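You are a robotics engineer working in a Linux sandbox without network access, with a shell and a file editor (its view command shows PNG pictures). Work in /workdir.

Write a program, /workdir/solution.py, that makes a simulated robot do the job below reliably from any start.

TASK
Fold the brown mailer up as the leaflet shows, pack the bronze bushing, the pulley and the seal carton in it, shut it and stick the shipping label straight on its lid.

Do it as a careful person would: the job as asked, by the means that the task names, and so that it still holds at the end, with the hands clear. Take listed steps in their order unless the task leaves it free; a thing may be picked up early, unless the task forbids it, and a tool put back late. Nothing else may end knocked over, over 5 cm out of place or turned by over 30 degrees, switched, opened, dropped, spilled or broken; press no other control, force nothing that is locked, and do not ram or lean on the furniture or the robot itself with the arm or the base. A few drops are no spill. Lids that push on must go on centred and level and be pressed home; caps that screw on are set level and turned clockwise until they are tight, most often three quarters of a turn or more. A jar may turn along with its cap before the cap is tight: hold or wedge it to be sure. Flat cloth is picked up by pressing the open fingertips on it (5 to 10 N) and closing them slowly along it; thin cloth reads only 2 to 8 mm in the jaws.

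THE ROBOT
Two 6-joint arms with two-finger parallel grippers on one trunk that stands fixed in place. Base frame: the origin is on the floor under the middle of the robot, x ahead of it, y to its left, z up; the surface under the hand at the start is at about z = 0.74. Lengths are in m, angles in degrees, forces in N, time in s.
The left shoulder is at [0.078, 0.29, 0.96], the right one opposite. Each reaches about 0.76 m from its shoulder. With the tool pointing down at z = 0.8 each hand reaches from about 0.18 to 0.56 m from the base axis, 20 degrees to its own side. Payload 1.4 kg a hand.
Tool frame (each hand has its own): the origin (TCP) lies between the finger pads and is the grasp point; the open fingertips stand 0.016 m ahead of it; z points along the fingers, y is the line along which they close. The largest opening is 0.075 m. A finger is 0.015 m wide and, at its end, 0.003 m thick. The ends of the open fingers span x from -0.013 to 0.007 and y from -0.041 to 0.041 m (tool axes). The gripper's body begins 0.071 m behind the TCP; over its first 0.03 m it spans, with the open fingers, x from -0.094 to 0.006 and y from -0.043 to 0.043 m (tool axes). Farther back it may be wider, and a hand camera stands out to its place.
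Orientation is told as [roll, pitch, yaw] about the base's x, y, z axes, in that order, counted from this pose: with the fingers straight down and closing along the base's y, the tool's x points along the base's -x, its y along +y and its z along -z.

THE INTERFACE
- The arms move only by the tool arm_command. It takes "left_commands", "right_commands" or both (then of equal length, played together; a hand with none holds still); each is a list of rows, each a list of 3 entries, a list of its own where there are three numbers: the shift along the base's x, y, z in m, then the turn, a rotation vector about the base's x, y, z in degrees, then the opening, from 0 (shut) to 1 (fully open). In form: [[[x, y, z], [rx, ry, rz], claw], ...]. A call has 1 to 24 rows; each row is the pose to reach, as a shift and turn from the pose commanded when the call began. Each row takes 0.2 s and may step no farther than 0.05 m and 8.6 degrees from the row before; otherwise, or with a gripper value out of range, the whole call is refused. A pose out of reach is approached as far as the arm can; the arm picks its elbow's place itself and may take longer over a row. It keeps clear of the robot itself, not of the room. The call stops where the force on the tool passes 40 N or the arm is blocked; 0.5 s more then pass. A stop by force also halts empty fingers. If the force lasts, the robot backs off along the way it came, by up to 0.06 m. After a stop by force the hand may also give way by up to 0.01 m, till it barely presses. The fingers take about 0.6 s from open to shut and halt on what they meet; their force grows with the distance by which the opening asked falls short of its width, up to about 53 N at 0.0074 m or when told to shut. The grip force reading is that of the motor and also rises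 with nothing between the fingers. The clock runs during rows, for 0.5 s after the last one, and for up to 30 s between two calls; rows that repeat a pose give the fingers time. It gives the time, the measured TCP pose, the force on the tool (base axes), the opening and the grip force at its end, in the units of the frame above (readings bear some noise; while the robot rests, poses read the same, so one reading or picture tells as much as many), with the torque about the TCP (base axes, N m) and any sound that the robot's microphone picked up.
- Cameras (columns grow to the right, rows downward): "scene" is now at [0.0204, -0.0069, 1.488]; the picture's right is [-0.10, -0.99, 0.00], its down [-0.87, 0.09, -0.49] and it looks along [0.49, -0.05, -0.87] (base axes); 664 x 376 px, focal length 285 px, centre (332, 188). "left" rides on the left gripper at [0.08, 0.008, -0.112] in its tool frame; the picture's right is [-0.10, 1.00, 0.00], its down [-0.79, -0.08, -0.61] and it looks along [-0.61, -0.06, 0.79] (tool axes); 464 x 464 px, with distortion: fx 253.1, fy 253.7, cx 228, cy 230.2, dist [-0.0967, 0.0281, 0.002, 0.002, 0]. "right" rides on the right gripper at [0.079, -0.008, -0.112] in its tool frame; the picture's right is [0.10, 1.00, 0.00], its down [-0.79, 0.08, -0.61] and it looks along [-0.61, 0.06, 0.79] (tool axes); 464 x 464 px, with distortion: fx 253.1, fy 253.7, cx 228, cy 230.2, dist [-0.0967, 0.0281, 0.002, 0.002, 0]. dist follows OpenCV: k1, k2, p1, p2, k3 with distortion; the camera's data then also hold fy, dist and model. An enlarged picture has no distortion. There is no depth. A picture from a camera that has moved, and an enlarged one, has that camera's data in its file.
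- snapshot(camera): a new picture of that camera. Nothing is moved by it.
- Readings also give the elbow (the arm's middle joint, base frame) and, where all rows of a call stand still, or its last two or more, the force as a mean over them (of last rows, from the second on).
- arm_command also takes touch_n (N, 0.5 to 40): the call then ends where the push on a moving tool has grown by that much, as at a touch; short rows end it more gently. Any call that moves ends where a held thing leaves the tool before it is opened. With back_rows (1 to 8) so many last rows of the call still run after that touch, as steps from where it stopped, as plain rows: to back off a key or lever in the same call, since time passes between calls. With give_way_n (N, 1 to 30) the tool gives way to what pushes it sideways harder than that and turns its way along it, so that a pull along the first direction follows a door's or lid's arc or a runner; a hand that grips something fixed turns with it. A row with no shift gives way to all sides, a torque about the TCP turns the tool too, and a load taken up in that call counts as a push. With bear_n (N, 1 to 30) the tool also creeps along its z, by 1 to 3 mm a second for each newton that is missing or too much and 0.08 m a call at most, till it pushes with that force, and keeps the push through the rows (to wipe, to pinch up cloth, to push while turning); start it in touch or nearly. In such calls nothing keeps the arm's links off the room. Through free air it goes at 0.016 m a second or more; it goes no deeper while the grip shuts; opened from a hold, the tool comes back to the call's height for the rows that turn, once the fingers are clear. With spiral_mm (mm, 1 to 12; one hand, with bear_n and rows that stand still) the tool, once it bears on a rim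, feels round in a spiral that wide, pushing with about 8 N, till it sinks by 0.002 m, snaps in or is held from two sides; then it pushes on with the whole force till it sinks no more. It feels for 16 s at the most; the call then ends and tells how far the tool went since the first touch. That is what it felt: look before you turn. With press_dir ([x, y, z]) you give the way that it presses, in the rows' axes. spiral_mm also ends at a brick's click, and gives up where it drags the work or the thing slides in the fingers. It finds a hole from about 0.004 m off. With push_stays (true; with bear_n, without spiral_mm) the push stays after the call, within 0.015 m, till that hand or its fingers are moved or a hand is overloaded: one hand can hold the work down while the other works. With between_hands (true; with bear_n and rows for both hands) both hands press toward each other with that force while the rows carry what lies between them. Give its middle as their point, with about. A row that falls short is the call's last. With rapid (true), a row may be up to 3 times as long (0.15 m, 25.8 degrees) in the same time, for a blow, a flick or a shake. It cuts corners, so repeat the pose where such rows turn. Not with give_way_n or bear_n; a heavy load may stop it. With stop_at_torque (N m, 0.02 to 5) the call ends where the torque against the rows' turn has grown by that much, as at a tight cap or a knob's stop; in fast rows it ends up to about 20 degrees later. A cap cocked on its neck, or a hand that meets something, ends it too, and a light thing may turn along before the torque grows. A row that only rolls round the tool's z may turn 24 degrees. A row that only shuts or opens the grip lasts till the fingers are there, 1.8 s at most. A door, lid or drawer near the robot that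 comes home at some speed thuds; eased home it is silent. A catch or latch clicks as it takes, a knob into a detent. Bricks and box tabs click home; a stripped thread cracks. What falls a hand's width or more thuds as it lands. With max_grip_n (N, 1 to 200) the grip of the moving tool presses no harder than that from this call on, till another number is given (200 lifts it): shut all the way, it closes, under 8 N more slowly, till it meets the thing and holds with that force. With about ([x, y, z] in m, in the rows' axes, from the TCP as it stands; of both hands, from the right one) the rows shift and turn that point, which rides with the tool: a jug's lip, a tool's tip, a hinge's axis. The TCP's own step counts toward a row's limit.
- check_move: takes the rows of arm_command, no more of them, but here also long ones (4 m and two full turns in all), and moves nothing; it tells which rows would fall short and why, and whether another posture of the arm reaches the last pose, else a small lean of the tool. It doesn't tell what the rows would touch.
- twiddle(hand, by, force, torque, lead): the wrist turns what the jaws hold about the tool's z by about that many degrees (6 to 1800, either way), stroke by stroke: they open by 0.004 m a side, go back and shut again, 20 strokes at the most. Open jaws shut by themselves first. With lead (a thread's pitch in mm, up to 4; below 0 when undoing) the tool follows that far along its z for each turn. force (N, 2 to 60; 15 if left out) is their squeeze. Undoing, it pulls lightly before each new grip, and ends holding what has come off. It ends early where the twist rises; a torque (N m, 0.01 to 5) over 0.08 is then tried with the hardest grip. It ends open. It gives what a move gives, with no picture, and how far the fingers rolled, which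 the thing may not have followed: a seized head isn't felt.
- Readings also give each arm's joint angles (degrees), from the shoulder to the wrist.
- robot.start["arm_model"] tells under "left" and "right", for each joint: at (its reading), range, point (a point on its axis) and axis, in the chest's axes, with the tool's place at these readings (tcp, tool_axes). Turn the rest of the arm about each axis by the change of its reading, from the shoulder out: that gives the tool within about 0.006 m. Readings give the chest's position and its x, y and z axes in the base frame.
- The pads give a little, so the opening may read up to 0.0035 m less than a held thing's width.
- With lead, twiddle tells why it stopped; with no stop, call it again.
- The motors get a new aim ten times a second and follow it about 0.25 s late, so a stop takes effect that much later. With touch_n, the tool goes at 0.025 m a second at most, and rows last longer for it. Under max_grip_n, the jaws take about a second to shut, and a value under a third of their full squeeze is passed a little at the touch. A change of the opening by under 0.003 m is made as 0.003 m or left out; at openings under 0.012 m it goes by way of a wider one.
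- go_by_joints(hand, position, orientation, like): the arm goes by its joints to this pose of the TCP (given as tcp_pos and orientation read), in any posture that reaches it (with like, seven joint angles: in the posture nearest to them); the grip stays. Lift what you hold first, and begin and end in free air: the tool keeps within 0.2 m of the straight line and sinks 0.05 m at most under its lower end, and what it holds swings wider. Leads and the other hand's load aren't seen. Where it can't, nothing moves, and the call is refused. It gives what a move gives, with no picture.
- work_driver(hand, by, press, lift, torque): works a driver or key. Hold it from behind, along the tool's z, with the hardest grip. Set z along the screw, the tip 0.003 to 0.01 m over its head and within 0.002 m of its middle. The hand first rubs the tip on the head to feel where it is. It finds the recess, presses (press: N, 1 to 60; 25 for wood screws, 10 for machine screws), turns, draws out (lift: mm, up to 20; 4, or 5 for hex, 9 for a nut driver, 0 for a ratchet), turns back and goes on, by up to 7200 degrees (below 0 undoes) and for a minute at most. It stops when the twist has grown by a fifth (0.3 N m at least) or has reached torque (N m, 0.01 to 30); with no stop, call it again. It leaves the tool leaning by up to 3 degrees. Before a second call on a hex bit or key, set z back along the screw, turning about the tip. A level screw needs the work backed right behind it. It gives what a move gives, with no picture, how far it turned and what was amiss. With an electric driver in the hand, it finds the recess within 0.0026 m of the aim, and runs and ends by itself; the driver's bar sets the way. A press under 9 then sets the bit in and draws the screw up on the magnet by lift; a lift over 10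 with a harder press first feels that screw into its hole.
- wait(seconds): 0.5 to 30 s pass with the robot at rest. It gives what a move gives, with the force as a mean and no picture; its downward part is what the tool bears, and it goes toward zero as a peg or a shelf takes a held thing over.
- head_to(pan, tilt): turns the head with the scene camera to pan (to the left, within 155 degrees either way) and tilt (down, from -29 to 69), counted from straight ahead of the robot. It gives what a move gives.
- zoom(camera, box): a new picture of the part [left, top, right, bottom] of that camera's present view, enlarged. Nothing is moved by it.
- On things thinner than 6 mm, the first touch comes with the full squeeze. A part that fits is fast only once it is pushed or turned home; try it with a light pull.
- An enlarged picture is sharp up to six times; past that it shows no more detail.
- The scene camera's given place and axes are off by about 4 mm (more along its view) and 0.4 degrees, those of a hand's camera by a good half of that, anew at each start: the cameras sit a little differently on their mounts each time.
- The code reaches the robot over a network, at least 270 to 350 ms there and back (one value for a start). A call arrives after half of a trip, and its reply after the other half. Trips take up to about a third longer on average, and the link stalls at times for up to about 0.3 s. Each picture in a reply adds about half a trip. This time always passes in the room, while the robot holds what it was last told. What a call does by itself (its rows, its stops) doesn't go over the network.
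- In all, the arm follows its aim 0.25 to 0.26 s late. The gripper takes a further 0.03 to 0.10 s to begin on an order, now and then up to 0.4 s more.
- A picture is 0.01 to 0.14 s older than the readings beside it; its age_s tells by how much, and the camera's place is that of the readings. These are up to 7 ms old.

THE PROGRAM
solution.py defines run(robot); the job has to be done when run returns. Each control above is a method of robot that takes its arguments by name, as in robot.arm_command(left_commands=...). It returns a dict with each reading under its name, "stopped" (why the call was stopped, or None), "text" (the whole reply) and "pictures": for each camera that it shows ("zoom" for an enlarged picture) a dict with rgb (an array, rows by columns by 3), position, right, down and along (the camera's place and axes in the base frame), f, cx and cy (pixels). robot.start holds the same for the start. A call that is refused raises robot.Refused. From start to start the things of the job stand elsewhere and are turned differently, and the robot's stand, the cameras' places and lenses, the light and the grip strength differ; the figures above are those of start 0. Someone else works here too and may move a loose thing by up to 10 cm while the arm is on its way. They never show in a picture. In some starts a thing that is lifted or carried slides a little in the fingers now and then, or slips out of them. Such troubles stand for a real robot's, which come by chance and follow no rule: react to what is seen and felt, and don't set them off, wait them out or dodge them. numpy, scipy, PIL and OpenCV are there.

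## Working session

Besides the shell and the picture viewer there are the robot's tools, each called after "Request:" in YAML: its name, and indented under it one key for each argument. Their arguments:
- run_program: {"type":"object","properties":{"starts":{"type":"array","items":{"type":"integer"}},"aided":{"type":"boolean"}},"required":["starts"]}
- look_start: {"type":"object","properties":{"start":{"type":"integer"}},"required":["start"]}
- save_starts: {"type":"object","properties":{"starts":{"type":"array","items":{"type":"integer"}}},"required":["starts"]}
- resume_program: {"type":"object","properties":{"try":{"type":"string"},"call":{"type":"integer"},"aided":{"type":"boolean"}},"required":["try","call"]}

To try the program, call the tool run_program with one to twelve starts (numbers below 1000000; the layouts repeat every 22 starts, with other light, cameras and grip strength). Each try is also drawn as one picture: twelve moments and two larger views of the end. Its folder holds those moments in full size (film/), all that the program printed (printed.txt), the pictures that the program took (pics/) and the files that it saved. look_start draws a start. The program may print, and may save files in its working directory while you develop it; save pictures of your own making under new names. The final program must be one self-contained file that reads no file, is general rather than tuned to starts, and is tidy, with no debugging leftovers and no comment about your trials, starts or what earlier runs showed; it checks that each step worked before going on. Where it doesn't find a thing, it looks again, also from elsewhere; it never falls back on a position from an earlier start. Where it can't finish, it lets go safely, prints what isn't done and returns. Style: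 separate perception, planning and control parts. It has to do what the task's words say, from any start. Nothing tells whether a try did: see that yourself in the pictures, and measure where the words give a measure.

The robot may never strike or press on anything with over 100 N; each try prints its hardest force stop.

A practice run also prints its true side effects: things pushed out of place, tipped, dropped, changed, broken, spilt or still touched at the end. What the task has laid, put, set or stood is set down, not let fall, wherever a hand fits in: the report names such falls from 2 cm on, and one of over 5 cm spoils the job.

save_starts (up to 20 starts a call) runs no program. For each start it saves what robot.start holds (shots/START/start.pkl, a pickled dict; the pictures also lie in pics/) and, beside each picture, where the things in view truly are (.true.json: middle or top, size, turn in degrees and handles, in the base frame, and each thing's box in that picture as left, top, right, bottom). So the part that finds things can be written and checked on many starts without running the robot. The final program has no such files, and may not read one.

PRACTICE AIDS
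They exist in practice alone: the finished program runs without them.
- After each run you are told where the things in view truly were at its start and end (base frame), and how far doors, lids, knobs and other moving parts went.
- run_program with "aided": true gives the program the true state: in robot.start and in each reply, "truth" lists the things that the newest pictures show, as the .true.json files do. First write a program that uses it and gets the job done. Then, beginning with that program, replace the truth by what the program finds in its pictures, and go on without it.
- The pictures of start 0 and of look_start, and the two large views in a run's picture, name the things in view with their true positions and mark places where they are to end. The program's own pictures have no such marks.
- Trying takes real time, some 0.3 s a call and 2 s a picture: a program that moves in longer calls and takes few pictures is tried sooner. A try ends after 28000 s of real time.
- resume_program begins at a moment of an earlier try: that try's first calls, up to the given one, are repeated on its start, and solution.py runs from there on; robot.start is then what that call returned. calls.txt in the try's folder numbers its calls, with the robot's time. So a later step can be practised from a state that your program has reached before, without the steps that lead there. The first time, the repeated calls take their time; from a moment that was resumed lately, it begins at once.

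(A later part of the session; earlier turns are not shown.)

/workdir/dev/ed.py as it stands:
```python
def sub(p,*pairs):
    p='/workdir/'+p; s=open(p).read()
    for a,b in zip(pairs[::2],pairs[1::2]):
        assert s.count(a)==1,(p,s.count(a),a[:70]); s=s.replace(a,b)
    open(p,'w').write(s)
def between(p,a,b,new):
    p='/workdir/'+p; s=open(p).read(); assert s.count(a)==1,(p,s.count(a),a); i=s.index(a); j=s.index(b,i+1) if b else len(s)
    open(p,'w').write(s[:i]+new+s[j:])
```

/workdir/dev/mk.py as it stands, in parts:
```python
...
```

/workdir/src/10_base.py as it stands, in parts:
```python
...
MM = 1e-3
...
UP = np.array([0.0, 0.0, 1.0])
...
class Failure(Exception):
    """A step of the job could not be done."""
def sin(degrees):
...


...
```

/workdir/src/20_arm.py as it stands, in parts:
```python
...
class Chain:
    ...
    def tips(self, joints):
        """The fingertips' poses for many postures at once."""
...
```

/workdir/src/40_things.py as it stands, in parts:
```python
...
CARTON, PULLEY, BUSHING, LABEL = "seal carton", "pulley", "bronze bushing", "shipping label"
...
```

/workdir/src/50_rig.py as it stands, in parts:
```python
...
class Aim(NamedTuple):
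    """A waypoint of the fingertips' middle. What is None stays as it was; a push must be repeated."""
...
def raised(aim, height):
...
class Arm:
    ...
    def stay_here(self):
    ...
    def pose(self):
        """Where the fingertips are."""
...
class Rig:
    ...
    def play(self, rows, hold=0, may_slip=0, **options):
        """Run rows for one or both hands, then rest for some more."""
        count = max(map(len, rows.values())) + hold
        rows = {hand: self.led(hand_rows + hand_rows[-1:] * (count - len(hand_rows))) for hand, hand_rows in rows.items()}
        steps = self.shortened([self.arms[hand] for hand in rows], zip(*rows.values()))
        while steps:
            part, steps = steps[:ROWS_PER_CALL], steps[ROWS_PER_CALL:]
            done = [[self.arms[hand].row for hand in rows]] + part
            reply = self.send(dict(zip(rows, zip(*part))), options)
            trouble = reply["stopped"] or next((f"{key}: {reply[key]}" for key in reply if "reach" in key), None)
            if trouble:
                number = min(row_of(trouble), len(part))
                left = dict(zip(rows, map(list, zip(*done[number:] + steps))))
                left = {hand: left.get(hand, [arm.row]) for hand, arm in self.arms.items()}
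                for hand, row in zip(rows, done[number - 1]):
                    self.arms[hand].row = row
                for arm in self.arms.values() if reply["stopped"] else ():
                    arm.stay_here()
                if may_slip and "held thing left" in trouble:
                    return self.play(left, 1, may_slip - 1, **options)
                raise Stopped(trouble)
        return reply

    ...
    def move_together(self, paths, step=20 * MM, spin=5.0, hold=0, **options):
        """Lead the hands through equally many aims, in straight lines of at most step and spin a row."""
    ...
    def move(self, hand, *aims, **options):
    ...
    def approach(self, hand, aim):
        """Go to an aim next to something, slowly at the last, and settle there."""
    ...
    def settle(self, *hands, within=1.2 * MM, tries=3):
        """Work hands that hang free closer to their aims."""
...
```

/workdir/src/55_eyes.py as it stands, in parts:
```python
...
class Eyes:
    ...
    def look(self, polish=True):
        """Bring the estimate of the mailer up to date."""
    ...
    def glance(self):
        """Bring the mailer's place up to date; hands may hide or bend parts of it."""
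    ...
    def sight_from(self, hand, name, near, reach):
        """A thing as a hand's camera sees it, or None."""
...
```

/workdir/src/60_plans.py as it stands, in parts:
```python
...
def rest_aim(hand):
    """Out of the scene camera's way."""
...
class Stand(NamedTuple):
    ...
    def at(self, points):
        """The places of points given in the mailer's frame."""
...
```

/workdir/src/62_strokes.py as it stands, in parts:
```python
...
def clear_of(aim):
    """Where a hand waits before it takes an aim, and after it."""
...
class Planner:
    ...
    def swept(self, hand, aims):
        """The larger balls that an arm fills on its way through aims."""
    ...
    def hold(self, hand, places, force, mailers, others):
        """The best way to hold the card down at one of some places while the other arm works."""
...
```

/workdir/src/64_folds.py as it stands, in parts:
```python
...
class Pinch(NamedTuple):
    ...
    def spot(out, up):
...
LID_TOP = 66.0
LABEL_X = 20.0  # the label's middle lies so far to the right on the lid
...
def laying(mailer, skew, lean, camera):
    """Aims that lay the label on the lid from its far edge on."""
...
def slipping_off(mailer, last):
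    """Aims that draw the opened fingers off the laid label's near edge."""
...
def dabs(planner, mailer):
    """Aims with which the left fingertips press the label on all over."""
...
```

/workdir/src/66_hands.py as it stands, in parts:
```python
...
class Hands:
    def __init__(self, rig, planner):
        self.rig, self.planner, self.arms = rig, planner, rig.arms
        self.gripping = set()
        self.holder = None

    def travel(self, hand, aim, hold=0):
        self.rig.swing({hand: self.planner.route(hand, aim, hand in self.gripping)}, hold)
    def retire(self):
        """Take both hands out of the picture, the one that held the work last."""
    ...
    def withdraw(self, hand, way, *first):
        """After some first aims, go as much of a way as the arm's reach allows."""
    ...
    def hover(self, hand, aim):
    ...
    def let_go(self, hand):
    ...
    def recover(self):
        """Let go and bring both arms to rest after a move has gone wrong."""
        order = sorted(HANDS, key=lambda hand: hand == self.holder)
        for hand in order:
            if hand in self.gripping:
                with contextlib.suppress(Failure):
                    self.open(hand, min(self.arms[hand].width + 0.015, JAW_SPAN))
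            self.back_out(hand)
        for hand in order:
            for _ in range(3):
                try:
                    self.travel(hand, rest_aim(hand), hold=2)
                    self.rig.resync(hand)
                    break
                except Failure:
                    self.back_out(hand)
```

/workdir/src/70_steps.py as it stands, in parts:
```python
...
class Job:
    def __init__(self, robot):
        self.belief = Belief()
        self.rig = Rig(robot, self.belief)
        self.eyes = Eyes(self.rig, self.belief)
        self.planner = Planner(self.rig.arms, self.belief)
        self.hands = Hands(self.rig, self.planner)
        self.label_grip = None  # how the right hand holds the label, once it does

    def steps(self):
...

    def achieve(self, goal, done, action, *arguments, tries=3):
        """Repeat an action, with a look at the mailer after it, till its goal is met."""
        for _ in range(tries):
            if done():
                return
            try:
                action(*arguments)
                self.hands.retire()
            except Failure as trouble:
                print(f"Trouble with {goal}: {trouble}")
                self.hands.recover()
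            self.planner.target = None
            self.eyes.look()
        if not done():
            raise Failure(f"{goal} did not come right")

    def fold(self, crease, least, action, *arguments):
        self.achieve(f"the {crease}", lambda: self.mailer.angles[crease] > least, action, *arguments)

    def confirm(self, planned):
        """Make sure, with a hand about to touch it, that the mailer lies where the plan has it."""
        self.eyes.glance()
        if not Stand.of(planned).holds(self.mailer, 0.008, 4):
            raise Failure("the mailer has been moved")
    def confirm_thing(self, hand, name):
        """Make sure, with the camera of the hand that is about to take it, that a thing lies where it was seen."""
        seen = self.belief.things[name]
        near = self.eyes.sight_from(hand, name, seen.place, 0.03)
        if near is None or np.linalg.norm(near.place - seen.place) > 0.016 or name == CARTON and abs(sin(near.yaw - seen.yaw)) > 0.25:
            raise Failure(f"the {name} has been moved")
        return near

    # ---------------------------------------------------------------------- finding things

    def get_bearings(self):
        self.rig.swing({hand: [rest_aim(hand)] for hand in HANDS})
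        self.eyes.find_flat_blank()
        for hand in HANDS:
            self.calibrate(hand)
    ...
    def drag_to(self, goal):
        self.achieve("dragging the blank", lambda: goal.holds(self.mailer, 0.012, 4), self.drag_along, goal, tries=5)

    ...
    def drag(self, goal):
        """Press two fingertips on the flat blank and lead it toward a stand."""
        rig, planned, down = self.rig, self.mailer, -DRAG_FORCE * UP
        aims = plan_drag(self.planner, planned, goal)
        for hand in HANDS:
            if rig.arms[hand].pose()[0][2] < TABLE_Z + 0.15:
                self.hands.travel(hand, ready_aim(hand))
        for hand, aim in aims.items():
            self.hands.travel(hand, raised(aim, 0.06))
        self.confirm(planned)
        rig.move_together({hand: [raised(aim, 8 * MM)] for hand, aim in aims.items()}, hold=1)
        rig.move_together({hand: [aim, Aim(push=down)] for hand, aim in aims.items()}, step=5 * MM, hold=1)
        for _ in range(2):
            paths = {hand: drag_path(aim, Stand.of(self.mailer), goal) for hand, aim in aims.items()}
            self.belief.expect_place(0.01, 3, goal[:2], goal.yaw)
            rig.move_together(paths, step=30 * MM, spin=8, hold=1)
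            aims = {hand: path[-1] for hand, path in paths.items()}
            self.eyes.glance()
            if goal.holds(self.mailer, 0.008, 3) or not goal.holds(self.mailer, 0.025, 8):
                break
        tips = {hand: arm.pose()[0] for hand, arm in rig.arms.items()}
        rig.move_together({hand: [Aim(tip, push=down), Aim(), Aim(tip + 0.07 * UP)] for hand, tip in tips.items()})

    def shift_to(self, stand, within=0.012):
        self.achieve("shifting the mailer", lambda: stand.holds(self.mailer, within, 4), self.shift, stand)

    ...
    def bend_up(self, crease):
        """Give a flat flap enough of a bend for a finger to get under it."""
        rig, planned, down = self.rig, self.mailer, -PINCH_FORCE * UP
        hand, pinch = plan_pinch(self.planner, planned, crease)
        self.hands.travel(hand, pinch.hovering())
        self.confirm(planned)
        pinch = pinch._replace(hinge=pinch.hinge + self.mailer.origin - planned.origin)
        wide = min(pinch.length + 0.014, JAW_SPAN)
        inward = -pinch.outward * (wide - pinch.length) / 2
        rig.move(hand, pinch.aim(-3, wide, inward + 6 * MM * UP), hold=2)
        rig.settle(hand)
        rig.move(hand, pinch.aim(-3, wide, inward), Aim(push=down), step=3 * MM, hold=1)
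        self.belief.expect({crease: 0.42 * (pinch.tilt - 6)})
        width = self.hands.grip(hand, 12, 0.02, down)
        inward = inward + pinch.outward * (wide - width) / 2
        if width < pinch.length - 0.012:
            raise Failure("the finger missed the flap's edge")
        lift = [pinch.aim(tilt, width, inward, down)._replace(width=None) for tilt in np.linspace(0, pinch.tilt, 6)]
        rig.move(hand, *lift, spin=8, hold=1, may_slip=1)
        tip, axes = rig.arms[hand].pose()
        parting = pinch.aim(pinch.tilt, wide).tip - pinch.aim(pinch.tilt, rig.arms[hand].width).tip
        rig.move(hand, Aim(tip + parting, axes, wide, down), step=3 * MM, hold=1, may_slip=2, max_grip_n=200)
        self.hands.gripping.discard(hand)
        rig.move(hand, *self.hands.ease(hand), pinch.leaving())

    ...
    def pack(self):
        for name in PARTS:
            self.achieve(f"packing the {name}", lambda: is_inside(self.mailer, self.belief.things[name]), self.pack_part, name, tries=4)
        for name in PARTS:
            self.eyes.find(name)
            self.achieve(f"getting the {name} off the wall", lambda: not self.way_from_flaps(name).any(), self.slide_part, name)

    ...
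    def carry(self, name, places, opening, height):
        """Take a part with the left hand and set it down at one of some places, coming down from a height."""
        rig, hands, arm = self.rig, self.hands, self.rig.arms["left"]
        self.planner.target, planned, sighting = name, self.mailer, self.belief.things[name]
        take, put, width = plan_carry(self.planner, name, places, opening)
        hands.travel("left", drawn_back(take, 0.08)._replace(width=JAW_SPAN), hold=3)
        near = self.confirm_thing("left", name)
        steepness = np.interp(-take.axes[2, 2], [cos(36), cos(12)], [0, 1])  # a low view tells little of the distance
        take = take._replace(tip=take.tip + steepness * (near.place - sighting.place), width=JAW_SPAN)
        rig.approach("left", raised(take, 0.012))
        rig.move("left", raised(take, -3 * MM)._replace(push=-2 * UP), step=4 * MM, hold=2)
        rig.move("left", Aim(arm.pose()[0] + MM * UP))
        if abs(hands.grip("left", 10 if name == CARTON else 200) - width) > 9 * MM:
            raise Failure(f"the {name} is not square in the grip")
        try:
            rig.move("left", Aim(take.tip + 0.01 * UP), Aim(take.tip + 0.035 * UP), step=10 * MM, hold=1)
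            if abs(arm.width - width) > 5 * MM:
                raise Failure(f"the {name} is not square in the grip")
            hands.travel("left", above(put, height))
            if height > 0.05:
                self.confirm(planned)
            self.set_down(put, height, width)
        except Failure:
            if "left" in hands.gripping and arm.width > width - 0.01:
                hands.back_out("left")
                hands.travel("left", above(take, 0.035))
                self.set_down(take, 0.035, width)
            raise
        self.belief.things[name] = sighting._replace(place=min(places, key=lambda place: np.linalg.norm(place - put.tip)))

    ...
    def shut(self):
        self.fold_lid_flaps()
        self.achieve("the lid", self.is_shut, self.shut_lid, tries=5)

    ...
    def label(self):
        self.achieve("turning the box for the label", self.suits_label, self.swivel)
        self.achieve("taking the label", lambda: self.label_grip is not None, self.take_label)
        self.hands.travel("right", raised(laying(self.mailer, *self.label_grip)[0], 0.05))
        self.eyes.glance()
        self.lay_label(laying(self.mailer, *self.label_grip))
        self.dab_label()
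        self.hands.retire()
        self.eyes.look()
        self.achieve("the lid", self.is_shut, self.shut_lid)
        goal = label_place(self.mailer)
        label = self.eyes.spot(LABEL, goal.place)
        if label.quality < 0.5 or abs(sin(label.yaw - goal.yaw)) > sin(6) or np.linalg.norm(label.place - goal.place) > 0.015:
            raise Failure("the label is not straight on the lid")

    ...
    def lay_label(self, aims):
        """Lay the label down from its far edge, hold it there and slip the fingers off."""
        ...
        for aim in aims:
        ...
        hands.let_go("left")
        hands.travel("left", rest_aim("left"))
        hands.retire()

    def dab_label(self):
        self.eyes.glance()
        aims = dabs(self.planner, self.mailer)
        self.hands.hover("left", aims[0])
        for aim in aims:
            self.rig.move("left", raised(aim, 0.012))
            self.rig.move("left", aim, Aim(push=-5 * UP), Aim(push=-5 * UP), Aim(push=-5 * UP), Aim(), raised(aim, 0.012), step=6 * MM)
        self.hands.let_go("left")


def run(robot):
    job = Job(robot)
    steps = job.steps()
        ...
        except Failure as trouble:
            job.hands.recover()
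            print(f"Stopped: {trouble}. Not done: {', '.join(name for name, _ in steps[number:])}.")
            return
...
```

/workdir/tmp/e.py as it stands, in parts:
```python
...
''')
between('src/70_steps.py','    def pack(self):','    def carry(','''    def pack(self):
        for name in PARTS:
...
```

```bash
cd /workdir && python3 - <<'E'
import sys; sys.path.insert(0,'dev')
from ed import *
S='src/70_steps.py'
sub(S, '''        self.label_grip = None  # how the right hand holds the label, once it does
''','''        self.doubted = {}  # sightings of things that a hand's camera did not bear out
        self.pinch_tilts = {}  # for each flap, how the jaws are tilted as they press beside it
        self.label_grip = None  # how the right hand holds the label, while it does
        self.label_pressed = False
''',
'''*arguments, tries=3):''','''*arguments, tries=5):''',
'''        """Make sure, with the camera of the hand that is about to take it, that a thing lies where it was seen."""
        seen = self.belief.things[name]
        near = self.eyes.sight_from(hand, name, seen.place, 0.03)
        if near is None or np.linalg.norm(near.place - seen.place) > 0.016 or name == CARTON and abs(sin(near.yaw - seen.yaw)) > 0.25:
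            raise Failure(f"the {name} has been moved")
        return near
''','''        """Make sure, with the camera of the hand that is about to take it, that a thing lies where it was seen.

        A doubt is settled if the head's camera has found the thing at the same place again since.
        """
        seen, doubted = self.belief.things[name], self.doubted.get(name)
        near = self.eyes.sight_from(hand, name, seen.place, 0.03)
        if doubted is not None and np.linalg.norm(doubted.place - seen.place) < 0.006:
            return near or seen
        if near is None or np.linalg.norm(near.place - seen.place) > 0.016 or name == CARTON and abs(sin(near.yaw - seen.yaw)) > 0.25:
            self.doubted[name] = seen
            raise Failure(f"the {name} may have been moved")
        return near
''',
'''self.drag_along, goal, tries=5)''','''self.drag_along, goal, tries=8)''',
'''        tips = {hand: arm.pose()[0] for hand, arm in rig.arms.items()}
        rig.move_together({hand: [Aim(tip, push=down), Aim(), Aim(tip + 0.07 * UP)] for hand, tip in tips.items()})
''','''        tips = {hand: arm.pose()[0] for hand, arm in rig.arms.items()}
        rig.move_together({hand: [Aim(tip, push=down), Aim(), Aim(tip + 0.01 * UP)] for hand, tip in tips.items()})
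        for hand, arm in rig.arms.items():
            self.hands.withdraw(hand, clear_of(arm.aim()).tip - arm.aim().tip)
''',
'''        inward = -pinch.outward * (wide - pinch.length) / 2
        rig.move(hand, pinch.aim(-3, wide, inward + 6 * MM * UP), hold=2)
        rig.settle(hand)
        rig.move(hand, pinch.aim(-3, wide, inward), Aim(push=down), step=3 * MM, hold=1)
''','''        inward, level = -pinch.outward * (wide - pinch.length) / 2, self.pinch_tilts.get(crease, -3)
        rig.move(hand, pinch.aim(level, wide, inward + 6 * MM * UP), hold=2)
        rig.settle(hand)
        rig.move(hand, pinch.aim(level, wide, inward), Aim(push=down), step=3 * MM, hold=1)
        before = rig.arms[hand].pose()[0]
''',
'''        if width < pinch.length - 0.012:
            raise Failure("the finger missed the flap's edge")
''','''        if width < pinch.length - 0.012:
            inner_slid = (rig.arms[hand].pose()[0] - before) @ pinch.outward > 0
            self.pinch_tilts[crease] = level + (5 if inner_slid else -3)
            raise Failure("a finger has slid over the flap")
''',
'''for tilt in np.linspace(0, pinch.tilt, 6)]''','''for tilt in np.linspace(level + 3, pinch.tilt, 6)]''',
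'''self.pack_part, name, tries=4)''','''self.pack_part, name)''',
'''[0, 1])  # a low view''','''[0, 0.8])  # a low view''',
'''self.shut_lid, tries=5)''','''self.shut_lid, tries=6)''',
'''        self.hands.travel("right", raised(laying(self.mailer, *self.label_grip)[0], 0.05))
        self.eyes.glance()
        self.lay_label(laying(self.mailer, *self.label_grip))
        self.dab_label()
        self.hands.retire()
        self.eyes.look()
''','''        self.achieve("laying the label", lambda: self.label_grip is None, self.lay_label)
        self.achieve("pressing the label on", lambda: self.label_pressed, self.dab_label)
''',
'''        hands.retire()
        if self.eyes.spot(LABEL, label.place, 0.03).quality > 0.6:
            raise Failure("the label has stayed in its feeder")
        self.label_grip = grip

    def lay_label(self, aims):
        """Lay the label down from its far edge, hold it there and slip the fingers off."""
        rig, hands, mailer = self.rig, self.hands, self.mailer
        rig.approach("right", raised(aims[0], 8 * MM))
        for aim in aims:
            rig.move("right", aim, step=4 * MM, hold=2, may_slip=1)
        leaving = slipping_off(mailer, aims[-1])
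        press = self.planner.hold("left", [mailer.at(LABEL_X + x, 22, LID_TOP) for x in (-20, -10, 0)], 6, [mailer],
                                  self.planner.swept("right", aims[-1:] + leaving))
        hands.hover("left", press)
''','''        hands.keeping = "right"
        hands.recover()
        if self.eyes.spot(LABEL, label.place, 0.03).quality > 0.6:
            hands.keeping = None
            raise Failure("the label has stayed in its feeder")
        self.label_grip = grip

    def lay_label(self):
        """Lay the label down from its far edge, hold it there and slip the fingers off."""
        rig, hands = self.rig, self.hands
        hands.travel("right", raised(laying(self.mailer, *self.label_grip)[0], 0.05))
        self.eyes.glance()
        mailer = self.mailer
        aims = laying(mailer, *self.label_grip)
        leaving = slipping_off(mailer, aims[-1])
        press = self.planner.hold("left", [mailer.at(LABEL_X + x, 22, LID_TOP) for x in (-20, -10, 0)], 6, [mailer],
                                  self.planner.swept("right", aims[-1:] + leaving))
        rig.approach("right", raised(aims[0], 8 * MM))
        hands.keeping = self.label_grip = None
        for aim in aims:
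            rig.move("right", aim, step=4 * MM, hold=2, may_slip=1)
        hands.hover("left", press)
''',
'''        hands.travel("left", rest_aim("left"))
        hands.retire()

    def dab_label(self):
        self.eyes.glance()
        aims = dabs(self.planner, self.mailer)
        self.hands.hover("left", aims[0])
''','''        hands.travel("left", rest_aim("left"))

    def dab_label(self):
        planned = self.mailer
        aims = dabs(self.planner, planned)
        self.hands.hover("left", aims[0])
        self.confirm(planned)
''',
'''        self.hands.let_go("left")


def run''','''        self.label_pressed = True
        self.hands.let_go("left")


def run''',
'''            job.hands.recover()
''','''            job.hands.keeping = None
            job.hands.recover()
''')
sub(S,'''        hands.keeping = "right"
        hands.recover()
''','''        hands.keeping = "right"
        try:
            hands.retire()
        except Failure:
            hands.recover()
''')
sub('src/66_hands.py','''        self.holder = None

    def travel''','''        self.holder = None  # the hand that holds the work still
        self.keeping = None  # a hand that must not let go, come what may

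    def travel''',
'''            if hand in self.gripping:
''','''            if hand in self.gripping and hand != self.keeping:
''')
sub('src/50_rig.py','''                for arm in self.arms.values() if reply["stopped"] else ():
                    arm.stay_here()
''','''                for hand in self.arms if reply["stopped"] else rows:
                    self.arms[hand].stay_here()
''')
E
sed -n '/^def save_state\|^def restore_state\|^def mark/,+12p' dev/wrap.py | head -40; grep -n "^class Stopped" -A2 src/50_rig.py; sed -n '/def play/,/return reply/p' src/50_rig.py | tail -18
```

```text
def restore_state(job, blob):
    import zlib
    d = pickle.loads(zlib.decompress(blob)); Dev.n = d['n']; Dev.step = d['step']; Dev.truth = {**d['truth'], **Dev.truth}; unplain(job.belief, d['belief']); job.label_grip = d['label']; job.hands.gripping = d['gripping']
    for h, a in job.rig.arms.items(): a.row = Row(*d['rows'][h]); a.joints, a.width = d['reads'][h]
    if d['overview']:
        n, p, j, w = d['overview']; job.eyes.overview = View(n, dict(p, rgb=np.zeros((376, 664, 3), np.uint8)), j, w)
def mark(): Dev.marks[str(Dev.n)] = snapshot_state(Dev.job)
def changed():
    c = {SHORT(k): round(v) for k, v in sorted(Dev.now.items()) if abs(v - Dev.shown.get(k, 0)) > 2.5}
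    Dev.shown.update({k: v for k, v in Dev.now.items() if SHORT(k) in c}); return ' '.join('%s=%d' % kv for kv in c.items())
def where():
    m = Dev.truth.get('brown mailer'); return '(%.0f,%.0f,%.0f%s)' % (m['centre'][0] * 1e3, m['centre'][1] * 1e3, m['yaw'], ' tilt %s' % m['tilt'] if m['tilt'] else '') if m else ''
def wrapped(cls, name, after, before=None):
11:class Stopped(Failure):
12-    """The robot ended a move early."""
13-
        steps = self.shortened([self.arms[hand] for hand in rows], zip(*rows.values()))
        while steps:
            part, steps = steps[:ROWS_PER_CALL], steps[ROWS_PER_CALL:]
            done = [[self.arms[hand].row for hand in rows]] + part
            reply = self.send(dict(zip(rows, zip(*part))), options)
            trouble = reply["stopped"] or next((f"{key}: {reply[key]}" for key in reply if "reach" in key), None)
            if trouble:
                number = min(row_of(trouble), len(part))
                left = dict(zip(rows, map(list, zip(*done[number:] + steps))))
                left = {hand: left.get(hand, [arm.row]) for hand, arm in self.arms.items()}
                for hand, row in zip(rows, done[number - 1]):
                    self.arms[hand].row = row
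                for hand in self.arms if reply["stopped"] else rows:
                    self.arms[hand].stay_here()
                if may_slip and "held thing left" in trouble:
                    return self.play(left, 1, may_slip - 1, **options)
                raise Stopped(trouble)
        return reply
```

```bash
cd /workdir; export OMP_NUM_THREADS=1 OPENBLAS_NUM_THREADS=1; (timeout 280 python3 dev/dry.py 107_start8 786 8 2>&1 | cut -c1-170 | tail -12 > tmp/a.txt) & timeout 280 python3 dev/dry.py 107_start12 117 2 2>&1 | cut -c1-170 | tail -8; wait; cat tmp/a.txt; python3 dev/mk.py 8
```

```text
  pinch left [-40. -52.] z [0.17, -0.0, -0.98] tilt 52 cost 2.4
#173 > the back wall
#194 > the front wall
  cost left 32 hold<held_stroke
  ! ['held_stroke', 'hold_down', 'move', 'move_together'] ['left'] gap 423 margin 12 low 21 body -9
  ! ['held_stroke', 'hold_down', 'move', 'move_together'] ['left'] gap 424 margin 16 low 13 body -10
  ! ['let_go', 'withdraw', 'move', 'move_together'] ['left'] gap 112 margin 8 low 13 body -10
ok 215 14 s
#786 == shutting the lid (0 s)
#786 > the lid
  plan left z [0.5, 0.15, -0.85] x [-0.9, 0.1, -0.5] cost 2.0
#809 > the lid
#817 == sticking the label on (2 s)
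label at yaw -90 [0, 52, 1] take lean 45 cost 0.4
label at yaw -65 [0, 52, 1] take lean 45 cost 0.4
#817 > taking the label
  label at yaw -90 [0, 52, 1] take lean 45 cost 0.4
#828 > laying the label
#843 > pressing the label on
ok 862 5 s
```

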